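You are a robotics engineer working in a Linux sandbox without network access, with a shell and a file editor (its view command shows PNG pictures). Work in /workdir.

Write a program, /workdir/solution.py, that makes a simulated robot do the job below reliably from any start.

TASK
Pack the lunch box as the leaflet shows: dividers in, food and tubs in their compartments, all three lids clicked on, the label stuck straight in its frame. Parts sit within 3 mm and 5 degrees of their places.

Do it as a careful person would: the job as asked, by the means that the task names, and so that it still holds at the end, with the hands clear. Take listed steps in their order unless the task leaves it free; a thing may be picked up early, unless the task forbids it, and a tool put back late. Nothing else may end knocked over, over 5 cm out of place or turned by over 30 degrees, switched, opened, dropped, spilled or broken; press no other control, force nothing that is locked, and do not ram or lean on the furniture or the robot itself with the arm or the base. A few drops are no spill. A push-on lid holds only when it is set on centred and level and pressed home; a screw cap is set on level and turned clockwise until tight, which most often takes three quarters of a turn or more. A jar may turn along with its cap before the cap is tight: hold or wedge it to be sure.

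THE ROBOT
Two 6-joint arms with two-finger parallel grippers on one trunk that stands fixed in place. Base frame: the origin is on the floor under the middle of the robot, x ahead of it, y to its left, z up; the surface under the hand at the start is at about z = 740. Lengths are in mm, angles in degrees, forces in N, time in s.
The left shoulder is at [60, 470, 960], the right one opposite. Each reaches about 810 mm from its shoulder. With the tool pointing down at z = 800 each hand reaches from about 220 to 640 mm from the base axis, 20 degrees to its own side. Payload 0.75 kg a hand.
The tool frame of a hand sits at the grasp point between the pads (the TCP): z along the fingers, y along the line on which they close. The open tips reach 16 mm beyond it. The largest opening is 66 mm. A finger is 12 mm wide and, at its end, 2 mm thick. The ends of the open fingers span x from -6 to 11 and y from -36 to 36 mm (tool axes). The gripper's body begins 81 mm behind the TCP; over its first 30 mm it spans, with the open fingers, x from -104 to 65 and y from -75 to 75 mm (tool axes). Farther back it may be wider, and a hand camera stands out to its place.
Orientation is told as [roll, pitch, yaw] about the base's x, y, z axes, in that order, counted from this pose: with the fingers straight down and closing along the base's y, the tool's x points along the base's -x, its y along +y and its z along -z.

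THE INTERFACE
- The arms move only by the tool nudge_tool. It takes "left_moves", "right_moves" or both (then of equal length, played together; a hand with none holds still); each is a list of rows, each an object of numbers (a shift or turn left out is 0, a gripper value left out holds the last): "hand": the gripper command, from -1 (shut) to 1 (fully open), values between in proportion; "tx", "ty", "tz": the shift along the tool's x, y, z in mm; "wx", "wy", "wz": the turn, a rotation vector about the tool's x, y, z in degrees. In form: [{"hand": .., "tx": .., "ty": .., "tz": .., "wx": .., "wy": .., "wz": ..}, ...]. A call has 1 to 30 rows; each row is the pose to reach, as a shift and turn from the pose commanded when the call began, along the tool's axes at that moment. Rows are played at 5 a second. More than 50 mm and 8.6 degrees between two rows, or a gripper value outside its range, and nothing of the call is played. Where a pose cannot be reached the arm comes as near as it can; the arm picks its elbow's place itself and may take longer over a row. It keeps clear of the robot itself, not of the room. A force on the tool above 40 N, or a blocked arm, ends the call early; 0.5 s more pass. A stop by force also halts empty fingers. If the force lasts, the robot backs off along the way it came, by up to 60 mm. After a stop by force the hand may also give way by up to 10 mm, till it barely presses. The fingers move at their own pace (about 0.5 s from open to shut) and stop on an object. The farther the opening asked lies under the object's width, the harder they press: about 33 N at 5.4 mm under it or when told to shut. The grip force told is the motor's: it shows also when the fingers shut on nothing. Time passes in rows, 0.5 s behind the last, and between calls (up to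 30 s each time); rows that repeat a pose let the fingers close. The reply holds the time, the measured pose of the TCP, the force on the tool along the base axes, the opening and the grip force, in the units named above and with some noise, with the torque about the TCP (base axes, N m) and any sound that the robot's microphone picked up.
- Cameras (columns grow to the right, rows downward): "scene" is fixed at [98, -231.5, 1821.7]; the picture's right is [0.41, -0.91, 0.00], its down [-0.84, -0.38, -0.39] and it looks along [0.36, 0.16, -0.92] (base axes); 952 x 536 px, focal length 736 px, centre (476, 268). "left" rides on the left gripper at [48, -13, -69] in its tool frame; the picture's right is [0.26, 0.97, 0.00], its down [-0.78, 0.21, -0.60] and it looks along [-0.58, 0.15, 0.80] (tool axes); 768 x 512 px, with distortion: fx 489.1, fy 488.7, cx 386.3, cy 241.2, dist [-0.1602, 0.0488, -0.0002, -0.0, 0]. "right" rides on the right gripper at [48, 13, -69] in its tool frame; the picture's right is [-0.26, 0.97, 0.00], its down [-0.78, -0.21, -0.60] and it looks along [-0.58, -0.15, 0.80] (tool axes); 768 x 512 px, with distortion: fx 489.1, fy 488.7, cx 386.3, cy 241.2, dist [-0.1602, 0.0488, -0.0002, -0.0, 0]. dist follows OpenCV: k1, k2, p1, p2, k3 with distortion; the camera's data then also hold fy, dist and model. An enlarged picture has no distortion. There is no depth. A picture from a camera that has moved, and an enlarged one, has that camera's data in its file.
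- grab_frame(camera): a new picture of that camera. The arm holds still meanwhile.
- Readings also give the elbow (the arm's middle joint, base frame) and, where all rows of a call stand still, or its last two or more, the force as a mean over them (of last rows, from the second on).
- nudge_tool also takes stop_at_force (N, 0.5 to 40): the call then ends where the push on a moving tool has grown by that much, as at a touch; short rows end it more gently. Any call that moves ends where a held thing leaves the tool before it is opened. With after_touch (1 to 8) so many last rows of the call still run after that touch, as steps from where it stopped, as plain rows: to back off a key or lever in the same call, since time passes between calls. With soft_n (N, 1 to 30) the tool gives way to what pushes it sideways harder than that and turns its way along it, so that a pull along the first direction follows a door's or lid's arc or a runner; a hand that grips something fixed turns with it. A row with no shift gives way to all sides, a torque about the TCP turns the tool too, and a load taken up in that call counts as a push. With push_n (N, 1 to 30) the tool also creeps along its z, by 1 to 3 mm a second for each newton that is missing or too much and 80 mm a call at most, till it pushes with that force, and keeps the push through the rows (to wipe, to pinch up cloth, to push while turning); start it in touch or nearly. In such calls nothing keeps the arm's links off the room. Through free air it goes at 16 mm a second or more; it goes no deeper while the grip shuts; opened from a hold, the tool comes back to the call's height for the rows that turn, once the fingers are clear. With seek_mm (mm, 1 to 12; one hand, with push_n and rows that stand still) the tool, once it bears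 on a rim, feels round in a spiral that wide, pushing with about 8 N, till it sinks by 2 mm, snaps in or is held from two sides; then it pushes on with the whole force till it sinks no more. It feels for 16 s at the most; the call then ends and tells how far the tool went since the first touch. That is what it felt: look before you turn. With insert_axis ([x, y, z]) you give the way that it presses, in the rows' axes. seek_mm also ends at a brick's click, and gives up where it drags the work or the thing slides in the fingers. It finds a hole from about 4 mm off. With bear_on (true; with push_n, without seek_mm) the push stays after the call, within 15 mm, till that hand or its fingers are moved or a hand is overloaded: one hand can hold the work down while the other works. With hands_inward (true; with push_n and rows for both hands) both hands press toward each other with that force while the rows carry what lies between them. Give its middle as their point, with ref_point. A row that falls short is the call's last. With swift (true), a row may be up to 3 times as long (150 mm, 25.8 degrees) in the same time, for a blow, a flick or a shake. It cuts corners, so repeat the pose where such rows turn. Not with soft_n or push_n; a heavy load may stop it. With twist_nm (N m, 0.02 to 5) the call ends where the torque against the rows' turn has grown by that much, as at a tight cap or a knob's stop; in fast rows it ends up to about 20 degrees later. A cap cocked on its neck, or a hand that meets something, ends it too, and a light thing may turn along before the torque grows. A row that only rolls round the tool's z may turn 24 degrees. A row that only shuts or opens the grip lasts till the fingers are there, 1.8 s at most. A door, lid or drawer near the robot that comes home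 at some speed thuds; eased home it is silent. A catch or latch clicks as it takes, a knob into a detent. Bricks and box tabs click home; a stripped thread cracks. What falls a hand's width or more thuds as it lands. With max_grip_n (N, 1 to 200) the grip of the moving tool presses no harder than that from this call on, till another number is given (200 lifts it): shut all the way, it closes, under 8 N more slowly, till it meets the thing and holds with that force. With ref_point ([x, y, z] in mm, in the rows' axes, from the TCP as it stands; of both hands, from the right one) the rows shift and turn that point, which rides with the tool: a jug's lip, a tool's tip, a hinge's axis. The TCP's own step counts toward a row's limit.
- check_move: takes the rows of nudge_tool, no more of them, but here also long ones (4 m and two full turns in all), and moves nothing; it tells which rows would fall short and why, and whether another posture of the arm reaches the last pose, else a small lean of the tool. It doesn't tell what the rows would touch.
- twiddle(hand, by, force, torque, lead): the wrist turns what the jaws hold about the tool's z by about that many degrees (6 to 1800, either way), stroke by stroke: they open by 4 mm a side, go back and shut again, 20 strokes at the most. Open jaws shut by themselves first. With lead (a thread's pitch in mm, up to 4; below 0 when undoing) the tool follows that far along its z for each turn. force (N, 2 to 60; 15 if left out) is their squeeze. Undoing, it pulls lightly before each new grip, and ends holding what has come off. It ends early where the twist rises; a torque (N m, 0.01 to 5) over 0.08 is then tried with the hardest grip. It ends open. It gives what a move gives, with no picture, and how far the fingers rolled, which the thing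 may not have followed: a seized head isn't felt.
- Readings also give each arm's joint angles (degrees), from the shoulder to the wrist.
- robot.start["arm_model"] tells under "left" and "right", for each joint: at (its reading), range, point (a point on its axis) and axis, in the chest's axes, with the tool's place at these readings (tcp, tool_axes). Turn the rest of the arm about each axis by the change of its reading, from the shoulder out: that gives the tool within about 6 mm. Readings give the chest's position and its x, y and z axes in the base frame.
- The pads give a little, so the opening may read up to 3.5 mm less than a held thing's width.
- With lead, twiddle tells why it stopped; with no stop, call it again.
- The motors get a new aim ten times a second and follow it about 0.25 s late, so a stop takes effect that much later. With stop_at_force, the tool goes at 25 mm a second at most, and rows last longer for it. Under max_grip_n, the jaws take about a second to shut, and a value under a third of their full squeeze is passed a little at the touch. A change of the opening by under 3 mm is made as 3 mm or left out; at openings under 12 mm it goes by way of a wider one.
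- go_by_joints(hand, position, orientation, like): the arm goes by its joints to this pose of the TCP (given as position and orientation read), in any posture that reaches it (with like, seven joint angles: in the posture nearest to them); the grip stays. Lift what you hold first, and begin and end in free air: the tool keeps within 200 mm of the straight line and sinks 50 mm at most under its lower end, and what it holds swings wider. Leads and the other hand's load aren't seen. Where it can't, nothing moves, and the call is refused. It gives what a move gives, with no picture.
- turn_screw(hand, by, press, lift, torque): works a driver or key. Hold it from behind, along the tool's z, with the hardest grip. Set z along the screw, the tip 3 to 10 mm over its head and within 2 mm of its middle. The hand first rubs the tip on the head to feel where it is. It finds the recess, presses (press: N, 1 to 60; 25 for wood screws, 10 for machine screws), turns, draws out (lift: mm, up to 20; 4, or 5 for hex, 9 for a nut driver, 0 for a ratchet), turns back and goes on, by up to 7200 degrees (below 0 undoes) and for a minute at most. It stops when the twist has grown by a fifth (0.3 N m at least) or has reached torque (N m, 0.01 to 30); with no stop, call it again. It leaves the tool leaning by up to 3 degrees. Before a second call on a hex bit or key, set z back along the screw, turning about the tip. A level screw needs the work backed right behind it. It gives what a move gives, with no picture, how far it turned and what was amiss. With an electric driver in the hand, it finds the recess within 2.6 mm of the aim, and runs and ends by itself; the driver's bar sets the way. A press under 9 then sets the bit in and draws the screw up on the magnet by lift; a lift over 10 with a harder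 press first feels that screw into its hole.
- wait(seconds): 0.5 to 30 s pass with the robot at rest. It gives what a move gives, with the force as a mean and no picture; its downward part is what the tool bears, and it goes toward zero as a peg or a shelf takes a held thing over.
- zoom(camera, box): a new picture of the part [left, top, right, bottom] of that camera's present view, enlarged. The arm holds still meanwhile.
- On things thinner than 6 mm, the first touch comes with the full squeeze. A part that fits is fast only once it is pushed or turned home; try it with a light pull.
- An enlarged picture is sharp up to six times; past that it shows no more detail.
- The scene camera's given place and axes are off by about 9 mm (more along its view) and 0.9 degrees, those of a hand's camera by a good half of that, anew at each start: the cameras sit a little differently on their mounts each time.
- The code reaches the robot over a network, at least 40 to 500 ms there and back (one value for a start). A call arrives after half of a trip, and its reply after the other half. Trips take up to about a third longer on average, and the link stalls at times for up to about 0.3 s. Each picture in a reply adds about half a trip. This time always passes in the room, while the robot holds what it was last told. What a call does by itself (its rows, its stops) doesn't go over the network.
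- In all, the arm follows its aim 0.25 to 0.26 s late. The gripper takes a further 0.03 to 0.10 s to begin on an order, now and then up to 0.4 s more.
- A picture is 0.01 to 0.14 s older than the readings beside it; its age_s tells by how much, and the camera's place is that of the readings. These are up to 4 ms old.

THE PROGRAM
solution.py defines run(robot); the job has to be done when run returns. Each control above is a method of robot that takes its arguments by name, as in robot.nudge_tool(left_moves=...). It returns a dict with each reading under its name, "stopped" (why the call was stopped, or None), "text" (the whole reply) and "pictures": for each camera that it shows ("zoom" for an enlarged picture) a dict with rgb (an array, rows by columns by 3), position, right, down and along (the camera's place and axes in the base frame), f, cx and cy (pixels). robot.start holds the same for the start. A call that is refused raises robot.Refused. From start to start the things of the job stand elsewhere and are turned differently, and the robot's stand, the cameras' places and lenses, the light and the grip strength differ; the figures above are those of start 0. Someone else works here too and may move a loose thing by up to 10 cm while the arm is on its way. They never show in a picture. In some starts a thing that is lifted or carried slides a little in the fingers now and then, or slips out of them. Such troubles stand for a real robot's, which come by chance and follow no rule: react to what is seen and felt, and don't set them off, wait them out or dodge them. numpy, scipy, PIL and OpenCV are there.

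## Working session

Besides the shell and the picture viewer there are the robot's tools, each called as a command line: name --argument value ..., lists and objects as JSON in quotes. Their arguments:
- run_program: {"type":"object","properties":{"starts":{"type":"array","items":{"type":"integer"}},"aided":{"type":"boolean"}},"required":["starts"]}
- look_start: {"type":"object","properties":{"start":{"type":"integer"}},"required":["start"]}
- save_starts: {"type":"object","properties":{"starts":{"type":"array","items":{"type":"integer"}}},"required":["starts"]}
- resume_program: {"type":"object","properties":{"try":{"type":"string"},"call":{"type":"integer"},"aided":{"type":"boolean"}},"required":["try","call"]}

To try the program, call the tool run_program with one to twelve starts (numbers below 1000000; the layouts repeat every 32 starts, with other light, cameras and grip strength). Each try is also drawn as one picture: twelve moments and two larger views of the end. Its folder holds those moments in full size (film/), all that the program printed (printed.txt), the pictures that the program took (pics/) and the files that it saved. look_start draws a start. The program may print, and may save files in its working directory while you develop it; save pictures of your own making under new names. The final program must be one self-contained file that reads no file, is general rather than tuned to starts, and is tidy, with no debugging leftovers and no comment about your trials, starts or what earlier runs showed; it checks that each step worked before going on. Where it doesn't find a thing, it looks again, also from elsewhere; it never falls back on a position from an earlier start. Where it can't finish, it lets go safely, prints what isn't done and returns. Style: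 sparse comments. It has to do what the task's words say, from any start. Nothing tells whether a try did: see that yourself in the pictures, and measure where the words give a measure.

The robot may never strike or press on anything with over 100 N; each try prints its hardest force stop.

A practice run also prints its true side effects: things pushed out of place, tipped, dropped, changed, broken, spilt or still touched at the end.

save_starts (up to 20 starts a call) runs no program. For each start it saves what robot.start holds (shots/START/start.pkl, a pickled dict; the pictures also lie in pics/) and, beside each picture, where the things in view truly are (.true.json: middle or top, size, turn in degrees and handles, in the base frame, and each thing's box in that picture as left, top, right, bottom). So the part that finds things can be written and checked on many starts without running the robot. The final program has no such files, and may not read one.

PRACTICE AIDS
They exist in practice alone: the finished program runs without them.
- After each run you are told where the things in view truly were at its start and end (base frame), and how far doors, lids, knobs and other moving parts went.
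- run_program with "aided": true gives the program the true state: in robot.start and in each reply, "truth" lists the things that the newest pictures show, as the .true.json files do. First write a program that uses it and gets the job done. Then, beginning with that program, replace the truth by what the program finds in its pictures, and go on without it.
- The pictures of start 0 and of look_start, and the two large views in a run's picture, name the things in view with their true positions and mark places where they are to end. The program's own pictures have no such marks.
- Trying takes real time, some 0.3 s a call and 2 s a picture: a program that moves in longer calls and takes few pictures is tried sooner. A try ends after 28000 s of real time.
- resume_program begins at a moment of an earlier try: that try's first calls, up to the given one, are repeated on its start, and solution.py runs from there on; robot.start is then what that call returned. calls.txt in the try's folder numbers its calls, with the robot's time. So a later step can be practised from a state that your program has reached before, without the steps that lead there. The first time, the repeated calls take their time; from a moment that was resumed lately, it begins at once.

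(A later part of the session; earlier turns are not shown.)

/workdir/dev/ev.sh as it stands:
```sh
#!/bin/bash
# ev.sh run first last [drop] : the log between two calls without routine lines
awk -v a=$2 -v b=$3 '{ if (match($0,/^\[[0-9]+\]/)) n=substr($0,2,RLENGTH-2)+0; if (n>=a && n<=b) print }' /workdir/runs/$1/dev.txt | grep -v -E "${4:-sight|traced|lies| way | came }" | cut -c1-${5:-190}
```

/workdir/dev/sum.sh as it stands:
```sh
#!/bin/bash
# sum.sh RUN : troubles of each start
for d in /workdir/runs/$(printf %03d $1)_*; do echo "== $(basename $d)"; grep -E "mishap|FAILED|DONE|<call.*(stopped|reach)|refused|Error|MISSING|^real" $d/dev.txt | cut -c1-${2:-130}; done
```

run_program --starts '[102,258,115,262,150,151,152,153,154,155,156,157]' --aided true

```text
start 102: the program ran to its end; ended at 2322 s after 982 calls; force stops 0; side effects: none; picture: runs/073_start102/film.png
truly, at the start (base frame, mm): cream lunch box middle [335.0, -204.0, 765.0], turned 92.0 degrees; long divider middle [559.0, -286.0, 766.0], turned -92.0 degrees; short divider middle [489.0, -284.0, 766.0], turned -92.0 degrees; short divider middle [524.0, -285.0, 766.0], turned -92.0 degrees; small croquette middle [359.0, 224.0, 759.0], turned -90.0 degrees; glazed rib middle [359.0, 124.0, 758.0], turned -90.0 degrees; rice roll slice middle [358.0, 28.0, 755.0], turned -90.0 degrees; rice roll slice middle [282.0, 29.0, 755.0], turned -90.0 degrees; chicken bite middle [281.0, 228.0, 758.0], turned -90.0 degrees; chicken bite middle [281.0, 161.0, 758.0], turned -90.0 degrees; chicken bite middle [281.0, 94.0, 758.0], turned -90.0 degrees; radish tub middle [652.0, 78.0, 755.0], turned 30.0 degrees; sauce tub middle [536.0, 21.0, 755.0], turned -64.0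 degrees; lunch box label middle [467.0, -553.0, 815.0], turned -95.0 degrees; round tub lid middle [494.0, 148.0, 745.0], turned -21.0 degrees; round tub lid middle [586.0, 206.0, 745.0], turned 152.0 degrees
truly, at the end (base frame, mm): cream lunch box middle [333.0, -198.0, 765.0], turned 93.0 degrees; long divider middle [332.0, -198.0, 764.0], turned -87.0 degrees; short divider middle [334.0, -239.0, 764.0], turned -177.0 degrees; short divider middle [330.0, -158.0, 764.0], turned -177.0 degrees; small croquette middle [371.0, -117.0, 759.0], turned -86.0 degrees; glazed rib middle [375.0, -197.0, 758.0], turned -87.0 degrees; rice roll slice middle [305.0, -119.0, 755.0], turned -87.0 degrees; rice roll slice middle [266.0, -121.0, 755.0], turned -97.0 degrees; chicken bite middle [362.0, -278.0, 758.0], turned 49.0 degrees; chicken bite middle [398.0, -294.0, 758.0], turned -132.0 degrees; chicken bite middle [396.0, -255.0, 758.0], turned -133.0 degrees; radish tub middle [292.0, -201.0, 759.0], turned -88.0 degrees; sauce tub middle [295.0, -280.0, 759.0], turned -107.0 degrees; lunch box label middle [332.0, -199.0, 793.0], turned -87.0 degrees; round tub lid middle [295.0, -280.0, 773.0], turned -82.0 degrees; round tub lid middle [292.0, -201.0, 773.0], turned 125.0 degrees

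start 258: the program ran to its end; ended at 1431 s after 850 calls; force stops 0; side effects: none; picture: runs/073_start258/film.png
truly, at the start (base frame, mm): cream lunch box middle [348.0, -179.0, 765.0], turned -86.0 degrees; long divider middle [564.0, -134.0, 766.0], turned -89.0 degrees; short divider middle [494.0, -136.0, 766.0], turned -89.0 degrees; short divider middle [529.0, -135.0, 766.0], turned -89.0 degrees; small croquette middle [323.0, 278.0, 759.0], turned -85.0 degrees; glazed rib middle [332.0, 178.0, 758.0], turned -85.0 degrees; rice roll slice middle [340.0, 83.0, 755.0], turned -85.0 degrees; rice roll slice middle [264.0, 77.0, 755.0], turned -85.0 degrees; chicken bite middle [245.0, 276.0, 758.0], turned -85.0 degrees; chicken bite middle [251.0, 209.0, 758.0], turned -85.0 degrees; chicken bite middle [256.0, 142.0, 758.0], turned -85.0 degrees; radish tub middle [486.0, 235.0, 755.0], turned 91.0 degrees; sauce tub middle [589.0, 235.0, 755.0], turned -17.0 degrees; lunch box label middle [482.0, -386.0, 815.0], turned -101.0 degrees; round tub lid middle [452.0, 28.0, 745.0], turned -165.0 degrees; round tub lid middle [547.0, 131.0, 745.0], turned 150.0 degrees
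truly, at the end (base frame, mm): cream lunch box middle [348.0, -174.0, 765.0], turned -85.0 degrees; long divider middle [348.0, -174.0, 764.0], turned -85.0 degrees; short divider middle [352.0, -214.0, 764.0], turned -175.0 degrees; short divider middle [345.0, -134.0, 764.0], turned -175.0 degrees; small croquette middle [383.0, -89.0, 759.0], turned -84.0 degrees; glazed rib middle [390.0, -171.0, 758.0], turned -84.0 degrees; rice roll slice middle [317.0, -97.0, 755.0], turned -139.0 degrees; rice roll slice middle [278.0, -100.0, 755.0], turned -94.0 degrees; chicken bite middle [383.0, -252.0, 758.0], turned -155.0 degrees; chicken bite middle [416.0, -229.0, 758.0], turned -94.0 degrees; chicken bite middle [418.0, -268.0, 758.0], turned -94.0 degrees; radish tub middle [305.0, -179.0, 759.0], turned 38.0 degrees; sauce tub middle [312.0, -257.0, 759.0], turned -73.0 degrees; lunch box label middle [349.0, -174.0, 793.0], turned -85.0 degrees; round tub lid middle [305.0, -179.0, 773.0], turned -174.0 degrees; round tub lid middle [312.0, -257.0, 773.0], turned 95.0 degrees

start 115: the program ran to its end; ended at 3181 s after 1266 calls; force stops 0; side effects: none; picture: runs/073_start115/film.png
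truly, at the start (base frame, mm): cream lunch box middle [345.0, -5.0, 765.0], turned 90.0 degrees; long divider middle [565.0, 4.0, 766.0], turned -90.0 degrees; short divider middle [495.0, 4.0, 766.0], turned -90.0 degrees; short divider middle [530.0, 4.0, 766.0], turned -90.0 degrees; small croquette middle [315.0, 397.0, 759.0], turned -83.0 degrees; glazed rib middle [327.0, 297.0, 758.0], turned -83.0 degrees; rice roll slice middle [338.0, 203.0, 755.0], turned -83.0 degrees; rice roll slice middle [263.0, 194.0, 755.0], turned -83.0 degrees; chicken bite middle [237.0, 392.0, 758.0], turned -83.0 degrees; chicken bite middle [245.0, 325.0, 758.0], turned -83.0 degrees; chicken bite middle [253.0, 259.0, 758.0], turned -83.0 degrees; radish tub middle [520.0, 464.0, 755.0], turned 89.0 degrees; sauce tub middle [440.0, 283.0, 755.0], turned -99.0 degrees; lunch box label middle [467.0, -235.0, 815.0], turned -75.0 degrees; round tub lid middle [526.0, 183.0, 745.0], turned 85.0 degrees; round tub lid middle [695.0, 310.0, 745.0], turned 130.0 degrees
truly, at the end (base frame, mm): cream lunch box middle [342.0, -40.0, 765.0], turned 85.0 degrees; long divider middle [342.0, -40.0, 764.0], turned -95.0 degrees; short divider middle [346.0, 0.0, 764.0], turned 175.0 degrees; short divider middle [339.0, -81.0, 764.0], turned -5.0 degrees; small croquette middle [390.0, 36.0, 759.0], turned -95.0 degrees; glazed rib middle [386.0, -44.0, 758.0], turned -94.0 degrees; rice roll slice middle [285.0, 44.0, 755.0], turned -104.0 degrees; rice roll slice middle [326.0, 40.0, 755.0], turned -88.0 degrees; chicken bite middle [361.0, -124.0, 758.0], turned 93.0 degrees; chicken bite middle [395.0, -146.0, 758.0], turned -105.0 degrees; chicken bite middle [399.0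, -106.0, 758.0], turned -175.0 degrees; radish tub middle [300.0, -35.0, 759.0], turned 40.0 degrees; sauce tub middle [293.0, -116.0, 759.0], turned -148.0 degrees; lunch box label middle [342.0, -42.0, 793.0], turned -95.0 degrees; round tub lid middle [300.0, -35.0, 773.0], turned 52.0 degrees; round tub lid middle [293.0, -116.0, 773.0], turned 96.0 degrees

start 262: the program ran to its end; ended at 2268 s after 985 calls; force stops 0; side effects: none; picture: runs/073_start262/film.png
truly, at the start (base frame, mm): cream lunch box middle [335.0, -204.0, 765.0], turned 92.0 degrees; long divider middle [559.0, -287.0, 766.0], turned -92.0 degrees; short divider middle [489.0, -284.0, 766.0], turned -92.0 degrees; short divider middle [524.0, -285.0, 766.0], turned -92.0 degrees; small croquette middle [359.0, 223.0, 759.0], turned -90.0 degrees; glazed rib middle [359.0, 124.0, 758.0], turned -90.0 degrees; rice roll slice middle [358.0, 28.0, 755.0], turned -90.0 degrees; rice roll slice middle [282.0, 29.0, 755.0], turned -90.0 degrees; chicken bite middle [281.0, 228.0, 758.0], turned -90.0 degrees; chicken bite middle [281.0, 161.0, 758.0], turned -90.0 degrees; chicken bite middle [281.0, 94.0, 758.0], turned -90.0 degrees; radish tub middle [652.0, 77.0, 755.0], turned 30.0 degrees; sauce tub middle [536.0, 20.0, 755.0], turned -64.0 degrees; lunch box label middle [467.0, -554.0, 815.0], turned -95.0 degrees; round tub lid middle [494.0, 148.0, 745.0], turned -21.0 degrees; round tub lid middle [586.0, 206.0, 745.0], turned 152.0 degrees
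truly, at the end (base frame, mm): cream lunch box middle [338.0, -198.0, 765.0], turned 93.0 degrees; long divider middle [338.0, -198.0, 764.0], turned -87.0 degrees; short divider middle [340.0, -238.0, 764.0], turned -177.0 degrees; short divider middle [336.0, -158.0, 764.0], turned -177.0 degrees; small croquette middle [376.0, -117.0, 759.0], turned -87.0 degrees; glazed rib middle [380.0, -196.0, 758.0], turned -86.0 degrees; rice roll slice middle [310.0, -120.0, 755.0], turned -87.0 degrees; rice roll slice middle [271.0, -122.0, 755.0], turned -101.0 degrees; chicken bite middle [366.0, -277.0, 758.0], turned -164.0 degrees; chicken bite middle [403.0, -257.0, 758.0], turned -131.0 degrees; chicken bite middle [406.0, -294.0, 758.0], turned 167.0 degrees; radish tub middle [295.0, -202.0, 759.0], turned -72.0 degrees; sauce tub middle [300.0, -281.0, 759.0], turned -106.0 degrees; lunch box label middle [338.0, -199.0, 793.0], turned -87.0 degrees; round tub lid middle [300.0, -281.0, 773.0], turned -78.0 degrees; round tub lid middle [295.0, -202.0, 773.0], turned 125.0 degrees

start 150: the program ran to its end; ended at 1405 s after 785 calls; force stops 0; side effects: none; picture: runs/073_start150/film.png
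truly, at the start (base frame, mm): cream lunch box middle [383.0, -81.0, 765.0], turned -92.0 degrees; long divider middle [582.0, -108.0, 766.0], turned -95.0 degrees; short divider middle [513.0, -102.0, 766.0], turned -95.0 degrees; short divider middle [547.0, -105.0, 766.0], turned -95.0 degrees; small croquette middle [358.0, 306.0, 759.0], turned -89.0 degrees; glazed rib middle [360.0, 206.0, 758.0], turned -89.0 degrees; rice roll slice middle [362.0, 111.0, 755.0], turned -89.0 degrees; rice roll slice middle [286.0, 109.0, 755.0], turned -89.0 degrees; chicken bite middle [280.0, 308.0, 758.0], turned -89.0 degrees; chicken bite middle [282.0, 241.0, 758.0], turned -89.0 degrees; chicken bite middle [283.0, 174.0, 758.0], turned -89.0 degrees; radish tub middle [564.0, 52.0, 755.0], turned -92.0 degrees; sauce tub middle [548.0, 356.0, 755.0], turned -15.0 degrees; lunch box label middle [546.0, -396.0, 815.0], turned -77.0 degrees; round tub lid middle [505.0, 171.0, 745.0], turned 72.0 degrees; round tub lid middle [666.0, 270.0, 745.0], turned -8.0 degrees
truly, at the end (base frame, mm): cream lunch box middle [380.0, -75.0, 765.0], turned -93.0 degrees; long divider middle [380.0, -74.0, 764.0], turned -93.0 degrees; short divider middle [379.0, -115.0, 764.0], turned 177.0 degrees; short divider middle [383.0, -34.0, 764.0], turned 177.0 degrees; small croquette middle [427.0, 3.0, 759.0], turned -93.0 degrees; glazed rib middle [423.0, -78.0, 758.0], turned -93.0 degrees; rice roll slice middle [361.0, 7.0, 755.0], turned -92.0 degrees; rice roll slice middle [322.0, 8.0, 755.0], turned -92.0 degrees; chicken bite middle [437.0, -177.0, 758.0], turned -31.0 degrees; chicken bite middle [401.0, -157.0, 758.0], turned -107.0 degrees; chicken bite middle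 [437.0, -139.0, 758.0], turned 162.0 degrees; radish tub middle [337.0, -72.0, 759.0], turned -161.0 degrees; sauce tub middle [333.0, -153.0, 759.0], turned -110.0 degrees; lunch box label middle [381.0, -76.0, 793.0], turned -93.0 degrees; round tub lid middle [337.0, -72.0, 773.0], turned 36.0 degrees; round tub lid middle [333.0, -153.0, 773.0], turned -130.0 degrees

start 151: the program ran to its end; ended at 1366 s after 748 calls; force stops 0; side effects: none; picture: runs/073_start151/film.png
truly, at the start (base frame, mm): cream lunch box middle [323.0, -86.0, 765.0], turned -79.0 degrees; long divider middle [556.0, -166.0, 766.0], turned -87.0 degrees; short divider middle [486.0, -170.0, 766.0], turned -87.0 degrees; short divider middle [521.0, -168.0, 766.0], turned -87.0 degrees; small croquette middle [291.0, 359.0, 759.0], turned -86.0 degrees; glazed rib middle [299.0, 259.0, 758.0], turned -86.0 degrees; rice roll slice middle [306.0, 164.0, 755.0], turned -86.0 degrees; rice roll slice middle [230.0, 159.0, 755.0], turned -86.0 degrees; chicken bite middle [213.0, 357.0, 758.0], turned -86.0 degrees; chicken bite middle [218.0, 291.0, 758.0], turned -86.0 degrees; chicken bite middle [223.0, 224.0, 758.0], turned -86.0 degrees; radish tub middle [412.0, 329.0, 755.0], turned 105.0 degrees; sauce tub middle [569.0, -2.0, 755.0], turned 174.0 degrees; lunch box label middle [475.0, -410.0, 815.0], turned -94.0 degrees; round tub lid middle [623.0, 235.0, 745.0], turned -161.0 degrees; round tub lid middle [434.0, 185.0, 745.0], turned -85.0 degrees
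truly, at the end (base frame, mm): cream lunch box middle [315.0, -91.0, 765.0], turned -80.0 degrees; long divider middle [315.0, -91.0, 764.0], turned -80.0 degrees; short divider middle [322.0, -131.0, 764.0], turned -170.0 degrees; short divider middle [308.0, -51.0, 764.0], turned -170.0 degrees; small croquette middle [343.0, -6.0, 759.0], turned -80.0 degrees; glazed rib middle [357.0, -84.0, 758.0], turned -81.0 degrees; rice roll slice middle [278.0, -16.0, 755.0], turned -91.0 degrees; rice roll slice middle [238.0, -23.0, 755.0], turned -73.0 degrees; chicken bite middle [353.0, -165.0, 758.0], turned -169.0 degrees; chicken bite middle [387.0, -142.0, 758.0], turned -62.0 degrees; chicken bite middle [392.0, -177.0, 758.0], turned -14.0 degrees; radish tub middle [272.0, -98.0, 759.0], turned 71.0 degrees; sauce tub middle [287.0, -176.0, 759.0], turned 169.0 degrees; lunch box label middle [315.0, -92.0, 793.0], turned -80.0 degrees; round tub lid middle [272.0, -98.0, 773.0], turned 180.0 degrees; round tub lid middle [287.0, -176.0, 773.0], turned -136.0 degrees

start 152: the program ran to its end; ended at 1310 s after 689 calls; force stops 0; side effects: none; picture: runs/073_start152/film.png
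truly, at the start (base frame, mm): cream lunch box middle [364.0, -117.0, 765.0], turned -90.0 degrees; long divider middle [592.0, -184.0, 766.0], turned -101.0 degrees; short divider middle [523.0, -171.0, 766.0], turned -101.0 degrees; short divider middle [557.0, -177.0, 766.0], turned -101.0 degrees; small croquette middle [353.0, 308.0, 759.0], turned -84.0 degrees; glazed rib middle [364.0, 209.0, 758.0], turned -84.0 degrees; rice roll slice middle [375.0, 114.0, 755.0], turned -84.0 degrees; rice roll slice middle [299.0, 106.0, 755.0], turned -84.0 degrees; chicken bite middle [275.0, 304.0, 758.0], turned -84.0 degrees; chicken bite middle [283.0, 237.0, 758.0], turned -84.0 degrees; chicken bite middle [290.0, 171.0, 758.0], turned -84.0 degrees; radish tub middle [479.0, 132.0, 755.0], turned 10.0 degrees; sauce tub middle [500.0, 217.0, 755.0], turned 21.0 degrees; lunch box label middle [547.0, -416.0, 815.0], turned -118.0 degrees; round tub lid middle [515.0, -19.0, 745.0], turned 0.0 degrees; round tub lid middle [568.0, 92.0, 745.0], turned -139.0 degrees
truly, at the end (base frame, mm): cream lunch box middle [348.0, -112.0, 765.0], turned -91.0 degrees; long divider middle [348.0, -112.0, 764.0], turned -91.0 degrees; short divider middle [347.0, -152.0, 764.0], turned 179.0 degrees; short divider middle [349.0, -71.0, 764.0], turned 179.0 degrees; small croquette middle [393.0, -34.0, 759.0], turned -91.0 degrees; glazed rib middle [392.0, -113.0, 758.0], turned -90.0 degrees; rice roll slice middle [325.0, -32.0, 755.0], turned -100.0 degrees; rice roll slice middle [286.0, -31.0, 755.0], turned -82.0 degrees; chicken bite middle [407.0, -213.0, 758.0], turned 35.0 degrees; chicken bite middle [371.0, -191.0, 758.0], turned -113.0 degrees; chicken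 bite middle [408.0, -173.0, 758.0], turned -132.0 degrees; radish tub middle [305.0, -110.0, 759.0], turned -76.0 degrees; sauce tub middle [303.0, -191.0, 759.0], turned -86.0 degrees; lunch box label middle [347.0, -111.0, 793.0], turned -91.0 degrees; round tub lid middle [303.0, -191.0, 773.0], turned 43.0 degrees; round tub lid middle [305.0, -110.0, 773.0], turned -170.0 degrees

start 153: the program ran to its end; ended at 1439 s after 754 calls; force stops 0; side effects: none; picture: runs/073_start153/film.png
truly, at the start (base frame, mm): cream lunch box middle [363.0, -167.0, 765.0], turned -86.0 degrees; long divider middle [605.0, -147.0, 766.0], turned -90.0 degrees; short divider middle [535.0, -147.0, 766.0], turned -90.0 degrees; short divider middle [570.0, -147.0, 766.0], turned -90.0 degrees; small croquette middle [344.0, 322.0, 759.0], turned -86.0 degrees; glazed rib middle [351.0, 223.0, 758.0], turned -86.0 degrees; rice roll slice middle [357.0, 128.0, 755.0], turned -86.0 degrees; rice roll slice middle [281.0, 123.0, 755.0], turned -86.0 degrees; chicken bite middle [266.0, 322.0, 758.0], turned -86.0 degrees; chicken bite middle [270.0, 255.0, 758.0], turned -86.0 degrees; chicken bite middle [275.0, 188.0, 758.0], turned -86.0 degrees; radish tub middle [512.0, 168.0, 755.0], turned 120.0 degrees; sauce tub middle [526.0, 297.0, 755.0], turned -53.0 degrees; lunch box label middle [493.0, -463.0, 815.0], turned -56.0 degrees; round tub lid middle [527.0, 24.0, 745.0], turned -175.0 degrees; round tub lid middle [655.0, 223.0, 745.0], turned 94.0 degrees
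truly, at the end (base frame, mm): cream lunch box middle [363.0, -161.0, 765.0], turned -84.0 degrees; long divider middle [363.0, -161.0, 764.0], turned -84.0 degrees; short divider middle [367.0, -201.0, 764.0], turned -174.0 degrees; short divider middle [360.0, -121.0, 764.0], turned 6.0 degrees; small croquette middle [398.0, -77.0, 759.0], turned -84.0 degrees; glazed rib middle [405.0, -157.0, 758.0], turned -84.0 degrees; rice roll slice middle [292.0, -87.0, 755.0], turned -111.0 degrees; rice roll slice middle [331.0, -84.0, 755.0], turned -94.0 degrees; chicken bite middle [434.0, -254.0, 758.0], turned -128.0 degrees; chicken bite middle [395.0, -239.0, 758.0], turned -126.0 degrees; chicken bite middle [430.0, -216.0, 758.0], turned -141.0 degrees; radish tub middle [322.0, -164.0, 759.0], turned 78.0 degrees; sauce tub middle [328.0, -246.0, 759.0], turned -123.0 degrees; lunch box label middle [365.0, -161.0, 793.0], turned -84.0 degrees; round tub lid middle [322.0, -164.0, 773.0], turned 159.0 degrees; round tub lid middle [328.0, -246.0, 773.0], turned 24.0 degrees

start 154: the program ran to its end; ended at 1498 s after 848 calls; force stops 0; side effects: none; picture: runs/073_start154/film.png
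truly, at the start (base frame, mm): cream lunch box middle [409.0, -237.0, 765.0], turned -106.0 degrees; long divider middle [668.0, -211.0, 766.0], turned -92.0 degrees; short divider middle [598.0, -209.0, 766.0], turned -92.0 degrees; short divider middle [633.0, -210.0, 766.0], turned -92.0 degrees; small croquette middle [407.0, 163.0, 759.0], turned -93.0 degrees; glazed rib middle [402.0, 64.0, 758.0], turned -93.0 degrees; rice roll slice middle [397.0, -31.0, 755.0], turned -93.0 degrees; rice roll slice middle [321.0, -28.0, 755.0], turned -93.0 degrees; chicken bite middle [330.0, 172.0, 758.0], turned -93.0 degrees; chicken bite middle [326.0, 105.0, 758.0], turned -93.0 degrees; chicken bite middle [323.0, 38.0, 758.0], turned -93.0 degrees; radish tub middle [529.0, 96.0, 755.0], turned 155.0 degrees; sauce tub middle [554.0, -38.0, 755.0], turned 152.0 degrees; lunch box label middle [647.0, -523.0, 815.0], turned -106.0 degrees; round tub lid middle [638.0, 55.0, 745.0], turned -33.0 degrees; round tub lid middle [634.0, 159.0, 745.0], turned -80.0 degrees
truly, at the end (base frame, mm): cream lunch box middle [401.0, -226.0, 765.0], turned -107.0 degrees; long divider middle [401.0, -226.0, 764.0], turned -107.0 degrees; short divider middle [388.0, -264.0, 764.0], turned -17.0 degrees; short divider middle [412.0, -187.0, 764.0], turned -17.0 degrees; small croquette middle [465.0, -163.0, 759.0], turned -107.0 degrees; glazed rib middle [441.0, -240.0, 758.0], turned -107.0 degrees; rice roll slice middle [365.0, -130.0, 755.0], turned -99.0 degrees; rice roll slice middle [403.0, -143.0, 755.0], turned -110.0 degrees; chicken bite middle [442.0, -302.0, 758.0], turned -131.0 degrees; chicken bite middle [400.0, -309.0, 758.0], turned -127.0 degrees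; chicken bite middle [431.0, -340.0, 758.0], turned -113.0 degrees; radish tub middle [361.0, -214.0, 759.0], turned 122.0 degrees; sauce tub middle [337.0, -291.0, 759.0], turned 151.0 degrees; lunch box label middle [401.0, -227.0, 793.0], turned -107.0 degrees; round tub lid middle [361.0, -214.0, 773.0], turned -125.0 degrees; round tub lid middle [337.0, -291.0, 773.0], turned -127.0 degrees

start 155: the program ran to its end; ended at 1417 s after 780 calls; force stops 0; side effects: none; picture: runs/073_start155/film.png
truly, at the start (base frame, mm): cream lunch box middle [380.0, -212.0, 765.0], turned -90.0 degrees; long divider middle [600.0, -242.0, 766.0], turned -69.0 degrees; short divider middle [535.0, -267.0, 766.0], turned -69.0 degrees; short divider middle [567.0, -255.0, 766.0], turned -69.0 degrees; small croquette middle [342.0, 218.0, 759.0], turned -88.0 degrees; glazed rib middle [347.0, 118.0, 758.0], turned -88.0 degrees; rice roll slice middle [351.0, 23.0, 755.0], turned -88.0 degrees; rice roll slice middle [275.0, 19.0, 755.0], turned -88.0 degrees; chicken bite middle [264.0, 219.0, 758.0], turned -88.0 degrees; chicken bite middle [267.0, 152.0, 758.0], turned -88.0 degrees; chicken bite middle [270.0, 85.0, 758.0], turned -88.0 degrees; radish tub middle [587.0, 188.0, 755.0], turned 39.0 degrees; sauce tub middle [610.0, 94.0, 755.0], turned 122.0 degrees; lunch box label middle [551.0, -437.0, 815.0], turned -86.0 degrees; round tub lid middle [488.0, 121.0, 745.0], turned -100.0 degrees; round tub lid middle [532.0, -41.0, 745.0], turned -77.0 degrees
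truly, at the end (base frame, mm): cream lunch box middle [382.0, -217.0, 765.0], turned -88.0 degrees; long divider middle [382.0, -217.0, 764.0], turned -88.0 degrees; short divider middle [383.0, -258.0, 764.0], turned 2.0 degrees; short divider middle [380.0, -177.0, 764.0], turned 2.0 degrees; small croquette middle [424.0, -135.0, 759.0], turned -89.0 degrees; glazed rib middle [426.0, -215.0, 758.0], turned -89.0 degrees; rice roll slice middle [357.0, -137.0, 755.0], turned -98.0 degrees; rice roll slice middle [317.0, -138.0, 755.0], turned -100.0 degrees; chicken bite middle [444.0, -275.0, 758.0], turned -129.0 degrees; chicken bite middle [446.0, -314.0, 758.0], turned -131.0 degrees; chicken bite middle [411.0, -296.0, 758.0], turned -131.0 degrees; radish tub middle [338.0, -219.0, 759.0], turned -19.0 degrees; sauce tub middle [342.0, -297.0, 759.0], turned 32.0 degrees; lunch box label middle [382.0, -217.0, 793.0], turned -89.0 degrees; round tub lid middle [342.0, -297.0, 773.0], turned -146.0 degrees; round tub lid middle [338.0, -219.0, 773.0], turned -31.0 degrees

start 156: the program ran to its end; ended at 1388 s after 785 calls; force stops 0; side effects: none; picture: runs/073_start156/film.png
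truly, at the start (base frame, mm): cream lunch box middle [445.0, -180.0, 765.0], turned -94.0 degrees; long divider middle [658.0, -179.0, 766.0], turned -79.0 degrees; short divider middle [589.0, -192.0, 766.0], turned -79.0 degrees; short divider middle [624.0, -185.0, 766.0], turned -79.0 degrees; small croquette middle [420.0, 229.0, 759.0], turned -88.0 degrees; glazed rib middle [423.0, 129.0, 758.0], turned -88.0 degrees; rice roll slice middle [425.0, 34.0, 755.0], turned -88.0 degrees; rice roll slice middle [349.0, 32.0, 755.0], turned -88.0 degrees; chicken bite middle [342.0, 231.0, 758.0], turned -88.0 degrees; chicken bite middle [344.0, 164.0, 758.0], turned -88.0 degrees; chicken bite middle [346.0, 97.0, 758.0], turned -88.0 degrees; radish tub middle [533.0, 138.0, 755.0], turned 92.0 degrees; sauce tub middle [540.0, 289.0, 755.0], turned -85.0 degrees; lunch box label middle [592.0, -438.0, 815.0], turned -124.0 degrees; round tub lid middle [665.0, 98.0, 745.0], turned 118.0 degrees; round tub lid middle [606.0, 199.0, 745.0], turned 85.0 degrees
truly, at the end (base frame, mm): cream lunch box middle [432.0, -187.0, 765.0], turned -95.0 degrees; long divider middle [432.0, -187.0, 764.0], turned -95.0 degrees; short divider middle [429.0, -228.0, 764.0], turned -4.0 degrees; short divider middle [435.0, -146.0, 764.0], turned -5.0 degrees; small croquette middle [481.0, -111.0, 759.0], turned -94.0 degrees; glazed rib middle [475.0, -190.0, 758.0], turned -94.0 degrees; rice roll slice middle [415.0, -106.0, 755.0], turned -139.0 degrees; rice roll slice middle [374.0, -102.0, 755.0], turned -86.0 degrees; chicken bite middle [488.0, -252.0, 758.0], turned -169.0 degrees; chicken bite middle [451.0, -270.0, 758.0], turned -137.0 degrees; chicken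 bite middle [486.0, -292.0, 758.0], turned -124.0 degrees; radish tub middle [389.0, -184.0, 759.0], turned 57.0 degrees; sauce tub middle [383.0, -262.0, 759.0], turned -107.0 degrees; lunch box label middle [431.0, -187.0, 793.0], turned -94.0 degrees; round tub lid middle [389.0, -184.0, 773.0], turned 55.0 degrees; round tub lid middle [383.0, -262.0, 773.0], turned 67.0 degrees

start 157: the program ran to its end; ended at 1398 s after 753 calls; force stops 0; side effects: none; picture: runs/073_start157/film.png
truly, at the start (base frame, mm): cream lunch box middle [358.0, -126.0, 765.0], turned -90.0 degrees; long divider middle [599.0, -224.0, 766.0], turned -85.0 degrees; short divider middle [529.0, -230.0, 766.0], turned -85.0 degrees; short divider middle [564.0, -227.0, 766.0], turned -85.0 degrees; small croquette middle [353.0, 287.0, 759.0], turned -88.0 degrees; glazed rib middle [356.0, 187.0, 758.0], turned -88.0 degrees; rice roll slice middle [359.0, 92.0, 755.0], turned -88.0 degrees; rice roll slice middle [283.0, 89.0, 755.0], turned -88.0 degrees; chicken bite middle [275.0, 289.0, 758.0], turned -88.0 degrees; chicken bite middle [277.0, 222.0, 758.0], turned -88.0 degrees; chicken bite middle [279.0, 155.0, 758.0], turned -88.0 degrees; radish tub middle [545.0, 1.0, 755.0], turned 113.0 degrees; sauce tub middle [708.0, 229.0, 755.0], turned 126.0 degrees; lunch box label middle [561.0, -462.0, 815.0], turned -66.0 degrees; round tub lid middle [616.0, 262.0, 745.0], turned 107.0 degrees; round tub lid middle [483.0, 132.0, 745.0], turned 56.0 degrees
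truly, at the end (base frame, mm): cream lunch box middle [346.0, -130.0, 765.0], turned -90.0 degrees; long divider middle [346.0, -130.0, 764.0], turned -90.0 degrees; short divider middle [346.0, -171.0, 764.0], turned 0.0 degrees; short divider middle [347.0, -90.0, 764.0], turned 0.0 degrees; small croquette middle [389.0, -49.0, 759.0], turned -90.0 degrees; glazed rib middle [389.0, -131.0, 758.0], turned 90.0 degrees; rice roll slice middle [323.0, -51.0, 755.0], turned -99.0 degrees; rice roll slice middle [284.0, -51.0, 755.0], turned -86.0 degrees; chicken bite middle [407.0, -231.0, 758.0], turned -100.0 degrees; chicken bite middle [371.0, -211.0, 758.0], turned 171.0 degrees; chicken bite middle [406.0, -191.0, 758.0], turned -158.0 degrees; radish tub middle [303.0, -130.0, 759.0], turned 128.0 degrees; sauce tub middle [303.0, -209.0, 759.0], turned 35.0 degrees; lunch box label middle [346.0, -131.0, 793.0], turned -90.0 degrees; round tub lid middle [303.0, -209.0, 773.0], turned 55.0 degrees; round tub lid middle [303.0, -130.0, 773.0], turned 27.0 degrees
```

```bash
cd /workdir && dev/sum.sh 73 130 | grep -v "^real" && python3 dev/score.py 73 && grep -H -E "stopped \[|pivoted.*drop ([4-9]|[0-9][0-9])" runs/073_*/dev.txt | cut -c6-150
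```

```text
== 073_start102
[268]    mishap the rib isn't where it was
[601]    mishap the fingers missed the radish tub
DONE
== 073_start115
[74]    mishap the long divider isn't where it was
[386]    mishap the left hand met something on its way down
[388]    mishap the left hand met something on its way down
[390]    mishap the left hand met something on its way down
[392]    mishap the left hand met something on its way down
[421]    mishap the left hand met something on its way down
[423]    mishap the left hand met something on its way down
[425]    mishap the left hand met something on its way down
[427]    mishap the left hand met something on its way down
[457]    mishap the left hand met something on its way down
[459]    mishap the left hand met something on its way down
[461]    mishap the left hand met something on its way down
[463]    mishap the left hand met something on its way down
[494]    mishap the left hand met something on its way down
[496]    mishap the left hand met something on its way down
[498]    mishap the left hand met something on its way down
[500]    mishap the left hand met something on its way down
[531]    mishap the left hand met something on its way down
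[533]    mishap the left hand met something on its way down
[535]    mishap the left hand met something on its way down
[537]    mishap the left hand met something on its way down
[566]    mishap the left hand met something on its way down
[568]    mishap the left hand met something on its way down
[570]    mishap the left hand met something on its way down
[572]    mishap the left hand met something on its way down
[603]    mishap the left hand met something on its way down
[605]    mishap the left hand met something on its way down
[607]    mishap the left hand met something on its way down
[609]    mishap the left hand met something on its way down
[641]    mishap the left hand met something on its way down
[643]    mishap the left hand met something on its way down
[645]    mishap the left hand met something on its way down
[647]    mishap the left hand met something on its way down
[677]    mishap the left hand met something on its way down
[679]    mishap the left hand met something on its way down
[681]    mishap the left hand met something on its way down
[683]    mishap the left hand met something on its way down
DONE
== 073_start150
[123]    mishap the right hand met something on its way down
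[186]    mishap the croquette isn't where it was
[208]    mishap the left hand met something on its way down
DONE
== 073_start151
[223]    mishap the chicken bite isn't where it was
DONE
== 073_start152
DONE
== 073_start153
   <call 73 t=197.1> stopped in row 6 (right hand): the held thing left the tool; the commanded pose is now the measured one []
[73]    mishap the right hand was stopped on its way
[73]    mishap the right hand was stopped on its way
DONE
== 073_start154
[422]    mishap the chicken bite isn't where it was
DONE
== 073_start155
DONE
== 073_start156
DONE
== 073_start157
DONE
== 073_start258
DONE
== 073_start262
DONE
073_start102 landings 2 15 ['tub 2.1(0.9,1.9) a0 t0 z759', 'label 1.4(0.9,-1.1) a0 t0 z793', 'lid 2.1(0.9,1.9) a0 t0 z773']
073_start115 landings 3 15 ['label 2.0(2.0,0.2) a0 t0 z793']
073_start150 landings 2 15 ['label 1.4(0.9,1.1) a0 t0 z793']
073_start151 landings 2 15 ['bite 2.0(-1.9,-0.6) a0 t0 z758', 'label 1.0(1.0,-0.2) a0 t0 z793']
073_start152 landings 2 15 ['bite 2.0(-1.9,-0.6) a0 t0 z758', 'label 1.4(-1.0,-1.0) a0 t0 z793']
073_start153 landings 2 15 ['tub 2.3(-1.3,1.9) a0 t0 z759', 'label 2.0(0.2,2.0) a0 t0 z793', 'lid 2.3(-1.3,1.9) a0 t0 z773']
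073_start154 landings 2 15 ['label 1.0(1.0,0.3) a0 t0 z793']
073_start155 landings 2 15 ['label 0.0(0.0,0.0) a-1 t0 z793']
073_start156 landings 3 15 ['label 1.0(0.1,-1.0) a1 t0 z793']
073_start157 landings 2 15 ['label 1.0(1.0,0.0) a0 t0 z793']
073_start258 landings 2 15 ['bite 3.1(0.3,3.1) a0 t0 z758', 'label 1.0(0.1,1.0) a0 t0 z793']
073_start262 landings 3 15 ['label 1.0(1.0,-0.1) a0 t0 z793']
073_start150/dev.txt:[122]       stopped [ 2.64 -0.87 30.94] 9.070938670740016
```

```bash
cd /workdir && dev/ev.sh 073_start115 325 425 'traced| way | came |sight box|lies (long|short)|foot|above' 200 | head -60; echo ...;  dev/ev.sh 073_start115 683 760 'traced| way | came |sight box|lies (long|short)|foot|above|lower' 200 | head -30
```

```text
[326]       lower [-0.39 -0.95  0.74  0.1   0.3  -0.13] [-0.1 -0.5  2.5]
[327]       lower [-0.82 -0.98 -1.19 -0.09  0.26 -0.29] [ 1.5 -1.6  1.7]
[328]       lower [ 0.08  0.8  -0.75  0.09 -0.23 -0.15] [-0.4  0.2  2.9]
[330]    release [ 0.28  0.47  0.56 -0.06 -0.55 -0.31] [  6.3 -12.4   0.4]
[339]    lies croquette True [ 1.13 -0.34] -2.2 ('true', array([ 1. , -1. ,  0.8]), 0, 0)
[339]    lies rib True [0.88 0.56] 0.8 ('true', array([ 1. ,  0. , -0.4]), 0, 0)
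[339]    lies chicken bite True [1.77 2.64] 0.0 ('true', array([1. , 1.5, 0.5]), -83, 0)
== checkpoint 339 t 872.5
[339] chicken bite right boxed cost 19.9 lean 24 [400.06 -71.64 744.  ] [ 54.75  39.43  91.86 -26.01  34.01 -14.07] [ 55.14  39.43  91.86 -26.13  34.15 -13.61]
[342]    trim [ 0.54 -0.4  -0.48 -0.02 -0.01 -0.03] 69 78
[346]       lower [-1.19  0.3  -2.42 -0.26  0.14  0.26] [-3.2 -4.8  2.1]
[347]       lower [ 0.3  -0.71 -0.11  0.26  0.09 -0.11] [-3.8 -5.1  2. ]
[349]    grip [ 1.49 -0.55  0.82  0.38 -0.21 -0.43] width 30.1 force 3.4
[351]       lower [-0.52  0.3  -0.78  0.17 -0.02  0.08] [-3.2 -5.4  2.5]
[356]    release [-0.82 -0.36  1.63 -0.14  0.35 -0.31] [-2.1 -3.  -0.2]
[364]    lies croquette True [ 0.99 -0.24] -1.4 ('true', array([ 1. , -1. ,  0.8]), 0, 0)
[364]    lies rib True [0.54 0.55] 1.0 ('true', array([ 1. ,  0. , -0.4]), 0, 0)
[364]    lies chicken bite True [-0.08  0.56] 0.0 ('true', array([-1. , -0.5,  0.5]), -83, 0)
== checkpoint 364 t 926.2
[368] chicken bite left boxed cost 26.1 lean 41 [ 400.06 -110.53  744.  ] [ 51.49  31.83 120.19 -15.49  66.56 148.91] [ 62.71  56.56  65.08 -30.75  20.03  24.22]
[371]    spot [ 0.2  -1.35  0.  ]
[373]       lower [-0.49  0.07 -0.5   0.21  0.03 -0.01] [0.2 0.5 2.5]
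[375]    grip [-0.5  -0.12 -0.61  0.09 -0.03  0.03] width 31.3 force 4.4
[380]    trim [ 0.12  0.15 -0.08  0.02  0.01  0.02] 28 28
[380]    in hand [ 0.55  0.14 -0.83 -0.   -0.    0.  ] fit 1.04 vis 0.67 [ 399.01 -107.8   798.55] -150.2 0.7 [([402.0, -110.0, 812.0], 126.0, 1)]
[384]       lower [-1.12  0.58 -1.75  0.    0.22  0.05] [-3.3  7.5  2.4]
[385]       lower [-0.74 -0.19 -1.57  0.14  0.1  -0.14] [-4.2  8.   3.3]
[386]       lower [ 1.46 -3.67  8.09 -0.84 -0.2   0.09] [-3.5  8.3  9.6]
[388]       lower [ 1.04 -3.28  8.06 -0.83 -0.19 -0.12] [0.  0.  8.8]
[390]       lower [ 1.29 -2.37  7.63 -0.4  -0.52 -0.23] [-0.7  2.  10.5]
[392]       lower [ 1.57 -2.88  7.41 -0.69 -0.31  0.01] [-1.3 -0.6 12.3]
[396]       lower [ 1.55 -1.15  0.62 -0.   -0.17  0.04] [-2.2  3.2  1.8]
[397]    release [ 1.55 -1.35  2.12 -0.1  -0.15  0.04] [-0.5  0.9  0.7]
== checkpoint 400 t 1034.5
[404] chicken bite left boxed cost 25.9 lean 41 [ 400.32 -110.29  744.  ] [ 51.31  32.04 119.67 -15.58  66.83 148.72] [ 62.69  56.55  65.1  -30.83  20.04  24.33]
[407]    spot [ 0.59 -3.53  0.  ]
[409]       lower [ 0.7   0.03 -0.99  0.15  0.2  -0.07] [ 0.6 -1.6  2.6]
[411]    grip [ 0.8  -0.17 -1.3   0.03  0.14 -0.13] width 31.1 force 4.9
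[416]    trim [ 0.11  0.04  0.08 -0.   -0.    0.01] 28 28
[416]    in hand [-1.15  0.07 -0.38 -0.   -0.    0.  ] fit 1.02 vis 0.63 [ 399.37 -107.72  800.45] -150.4 0.5 [([403.0, -110.0, 814.0], 126.0, 1)]
[419]       lower [ 1.05  0.8  -2.03  0.18 -0.03  0.26] [0.6 0.7 2.7]
[420]       lower [-0.01 -0.18  0.28 -0.09  0.11  0.04] [-2.3  6.6  3.2]
[421]       lower [ 2.08 -4.26  9.21 -0.92 -0.29  0.1 ] [-1.7  6.2  8.3]
[423]       lower [ 2.17 -4.08  9.71 -0.93 -0.64  0.37] [ 0.8 -0.7  8.4]
[425]       lower [ 2.63 -3.59  9.04 -1.27 -0.17 -0.01] [ 1.9 -2.7 10.9]
...
[688]    release [ 0.78 -0.12  2.45 -0.21 -0.2   0.08] [ 0.2 -1.3 -1.8]
== checkpoint 691 t 1898.2
[695] chicken bite left relay cost 0.2 lean 0 [298. 120. 740.] [ 37.9   12.5  142.53   1.61  23.75 -52.55] [ 55.55  33.18 102.47   1.5   43.15 -34.83]
[698]    spot [-0.36 -0.6   0.  ]
[702]    grip [-0.3   1.25 -0.05  0.29 -0.06 -0.21] width 32.9 force 3.3
[706]    release [ 0.21 -0.41  0.72 -0.12  0.02  0.39] [ 1.2 -1.2 -0.7]
== checkpoint 709 t 1965.1
[714] chicken bite right boxed cost 18.9 lean 25 [ 399.38 -138.38  744.  ] [ 73.48  62.31  45.84 -19.94  56.72  -8.06] [ 51.36  33.12 105.61 -36.34  28.62  10.49]
[717]    spot [-0.68 -1.59  0.  ]
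[733]    grip [ 1.84 -0.88 -1.05 -0.36 -0.08 -0.41] width 31.9 force 4.4
[737]    trim [ 0.45 -0.55 -0.03 -0.05 -0.01 -0.08] 50 56
[737]    in hand [-0.41 -0.29 -0.34  0.    0.   -0.  ] fit 0.98 vis 0.57 [ 396.58 -136.89  803.7 ] -18.4 0.4 [([400.0, -136.0, 817.0], -104.0, 2)]
[743]    release [ 0.52  1.09  1.94  0.53 -0.2   0.02] [ 1.2  1.1 -1.6]
[751]    lies croquette True [ 0.47 -0.6 ] -0.7 ('true', array([ 0.3, -1.5,  0.8]), 0, 0)
[751]    lies rib True [-0.05  0.86] 0.7 ('true', array([ 0.3,  1.2, -0.4]), 1, 0)
[751]    lies chicken bite True [-1.55  1.59] 0.0 ('true', array([-1. ,  0.7,  0.5]), -82, 0)
[751]    lies chicken bite True [-3.93  2.33] 75.0 ('true', array([-3. ,  2.8,  0.5]), -11, 0)
== checkpoint 751 t 2070.7
[751] chicken bite right boxed cost 14.4 lean 23 [ 395.65 -142.32  744.  ] [ 52.13  34.68 101.63 -31.64  35.36  -6.27] [ 52.11  34.1  102.84 -32.14  34.83  -5.68]
[754]    trim [ 0.46 -0.65 -0.4  -0.06  0.   -0.08] 62 70
[760]    grip [ 0.68  0.62  1.07  0.12 -0.08  0.07] width 31.0 force 3.2
```

```bash
cd /workdir && grep -E "lies chicken|^\[[0-9]+\] chicken" runs/073_start258/dev.txt | cut -c1-150 | awk '!s[substr($0,index($0,"]"))]++' | tail -32; dev/ev.sh 073_start153 66 100 'traced| way | came |sight box|lies (long|short)|foot|above|SURVEY' 200 | head -12
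```

```text
[397] chicken bite left relay cost 1.6 lean 0 [380.   0. 740.] [ 46.3   14.55 138.27   0.04  27.16  16.71] [55.96 58.86 50.71  0.07 70.42 11.33]
[421] chicken bite right boxed cost 3.2 lean 0 [ 384.07 -250.8   744.  ] [54.58 58.48 51.26  1.7  72.06 -2.78] [ 33.08  29.04 109.76   1.78  43.12  29
[449]    lies chicken bite True [-0.51  0.91] 75.0 ('true', array([-0. ,  1.2,  0.5]), -9, 0)
[449]    lies chicken bite True [ 0.25 -0.63] 75.0 ('true', array([ 0. , -0.4,  0.5]), -9, 0)
[449]    lies chicken bite True [ 0.93 -2.17] 15.0 ('true', array([ 1. , -1.3,  0.5]), -70, 0)
[449] chicken bite right boxed cost 5.5 lean 0 [ 383.89 -251.37  744.  ] [ 33.05  28.26 110.44   1.78  43.22  30.  ] [ 33.02  28.55 109.86   1.78  43.
[465]    lies chicken bite True [-0.42  0.97] 75.0 ('true', array([-0. ,  1.2,  0.5]), -9, 0)
[465]    lies chicken bite True [ 0.24 -0.8 ] 75.0 ('true', array([ 0. , -0.4,  0.5]), -9, 0)
[465]    lies chicken bite True [0.41 0.98] 15.0 ('true', array([0.3, 1.7, 0.5]), -70, 0)
[492]    lies chicken bite True [-0.58  0.95] 75.0 ('true', array([-0. ,  1.2,  0.5]), -9, 0)
[492]    lies chicken bite True [ 0.29 -0.75] 75.0 ('true', array([ 0. , -0.4,  0.5]), -9, 0)
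[492]    lies chicken bite True [0.48 1.04] 15.0 ('true', array([0.3, 1.7, 0.5]), -70, 0)
[523]    lies chicken bite True [-0.55  0.99] 75.0 ('true', array([-0. ,  1.2,  0.5]), -9, 0)
[523]    lies chicken bite True [ 0.28 -0.77] 75.0 ('true', array([ 0. , -0.4,  0.5]), -9, 0)
[523]    lies chicken bite True [0.47 0.82] 15.0 ('true', array([0.3, 1.7, 0.5]), -70, 0)
[568]    lies chicken bite True [-0.43  0.94] 75.0 ('true', array([-0. ,  1.2,  0.5]), -9, 0)
[568]    lies chicken bite True [ 0.31 -0.76] 75.0 ('true', array([ 0. , -0.4,  0.5]), -9, 0)
[568]    lies chicken bite True [0.51 0.93] 15.0 ('true', array([0.3, 1.7, 0.5]), -70, 0)
[602]    lies chicken bite True [-0.6   0.95] 75.0 ('true', array([-0. ,  1.2,  0.5]), -9, 0)
[602]    lies chicken bite True [0.5  1.08] 15.0 ('true', array([0.3, 1.7, 0.5]), -70, 0)
[652]    lies chicken bite True [-0.6   0.86] 75.0 ('true', array([-0. ,  1.2,  0.5]), -9, 0)
[652]    lies chicken bite True [ 0.28 -0.78] 75.0 ('true', array([ 0. , -0.4,  0.5]), -9, 0)
[652]    lies chicken bite True [0.46 0.88] 15.0 ('true', array([0.3, 1.7, 0.5]), -70, 0)
[687]    lies chicken bite True [-0.5   0.88] 75.0 ('true', array([-0. ,  1.2,  0.5]), -9, 0)
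[687]    lies chicken bite True [ 0.28 -0.77] 75.0 ('true', array([-0.1, -1.4,  0.5]), -9, 0)
[687]    lies chicken bite True [0.51 0.87] 15.0 ('true', array([0.3, 1.7, 0.5]), -70, 0)
[753]    lies chicken bite True [-0.49  0.94] 75.0 ('true', array([-0. ,  1.2,  0.5]), -9, 0)
[753]    lies chicken bite True [ 0.28 -0.82] 75.0 ('true', array([-0.1, -1.4,  0.5]), -9, 0)
[753]    lies chicken bite True [0.5  0.96] 15.0 ('true', array([0.3, 1.7, 0.5]), -70, 0)
[768]    lies chicken bite True [-0.53  1.04] 75.0 ('true', array([-0. ,  1.2,  0.5]), -9, 0)
[768]    lies chicken bite True [ 0.27 -0.79] 75.0 ('true', array([-0.1, -1.4,  0.5]), -9, 0)
[768]    lies chicken bite True [0.52 0.87] 15.0 ('true', array([0.3, 1.7, 0.5]), -70, 0)
[66]    spot [-0.65  0.   -0.02]
[70]       lower [ 0.32 -1.79  0.1  -0.26 -0.04 -0.02] [-8.4 -3.5  1.9]
[72]    grip [ 1.23 -0.72  1.85  0.03 -0.25  0.02] width 2.2 force 33.1
   <call 73 t=197.1> stopped in row 6 (right hand): the held thing left the tool; the commanded pose is now the measured one []
[73]    mishap the right hand was stopped on its way
[73]    mishap the right hand was stopped on its way
== checkpoint 75 t 201.8
[78] long divider right boxed cost 9.3 lean 20 [ 366.62 -165.88  744.  ] [ 21.32  63.65  40.94  17.58  70.8  107.36] [ 31.87  26.76 115.93  32.04  34.23  91.28]
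[81]    spot [-0.63  0.   -0.02]
[85]       lower [-0.28  0.06 -1.63 -0.26  0.14 -0.22] [-13.7  -5.1   2.1]
[87]    grip [-0.46  0.96 -1.1  -0.06  0.23 -0.29] width 2.2 force 32.5
[91]    trim [ 0.07 -0.12 -0.27 -0.01  0.01 -0.07] 42 42
```

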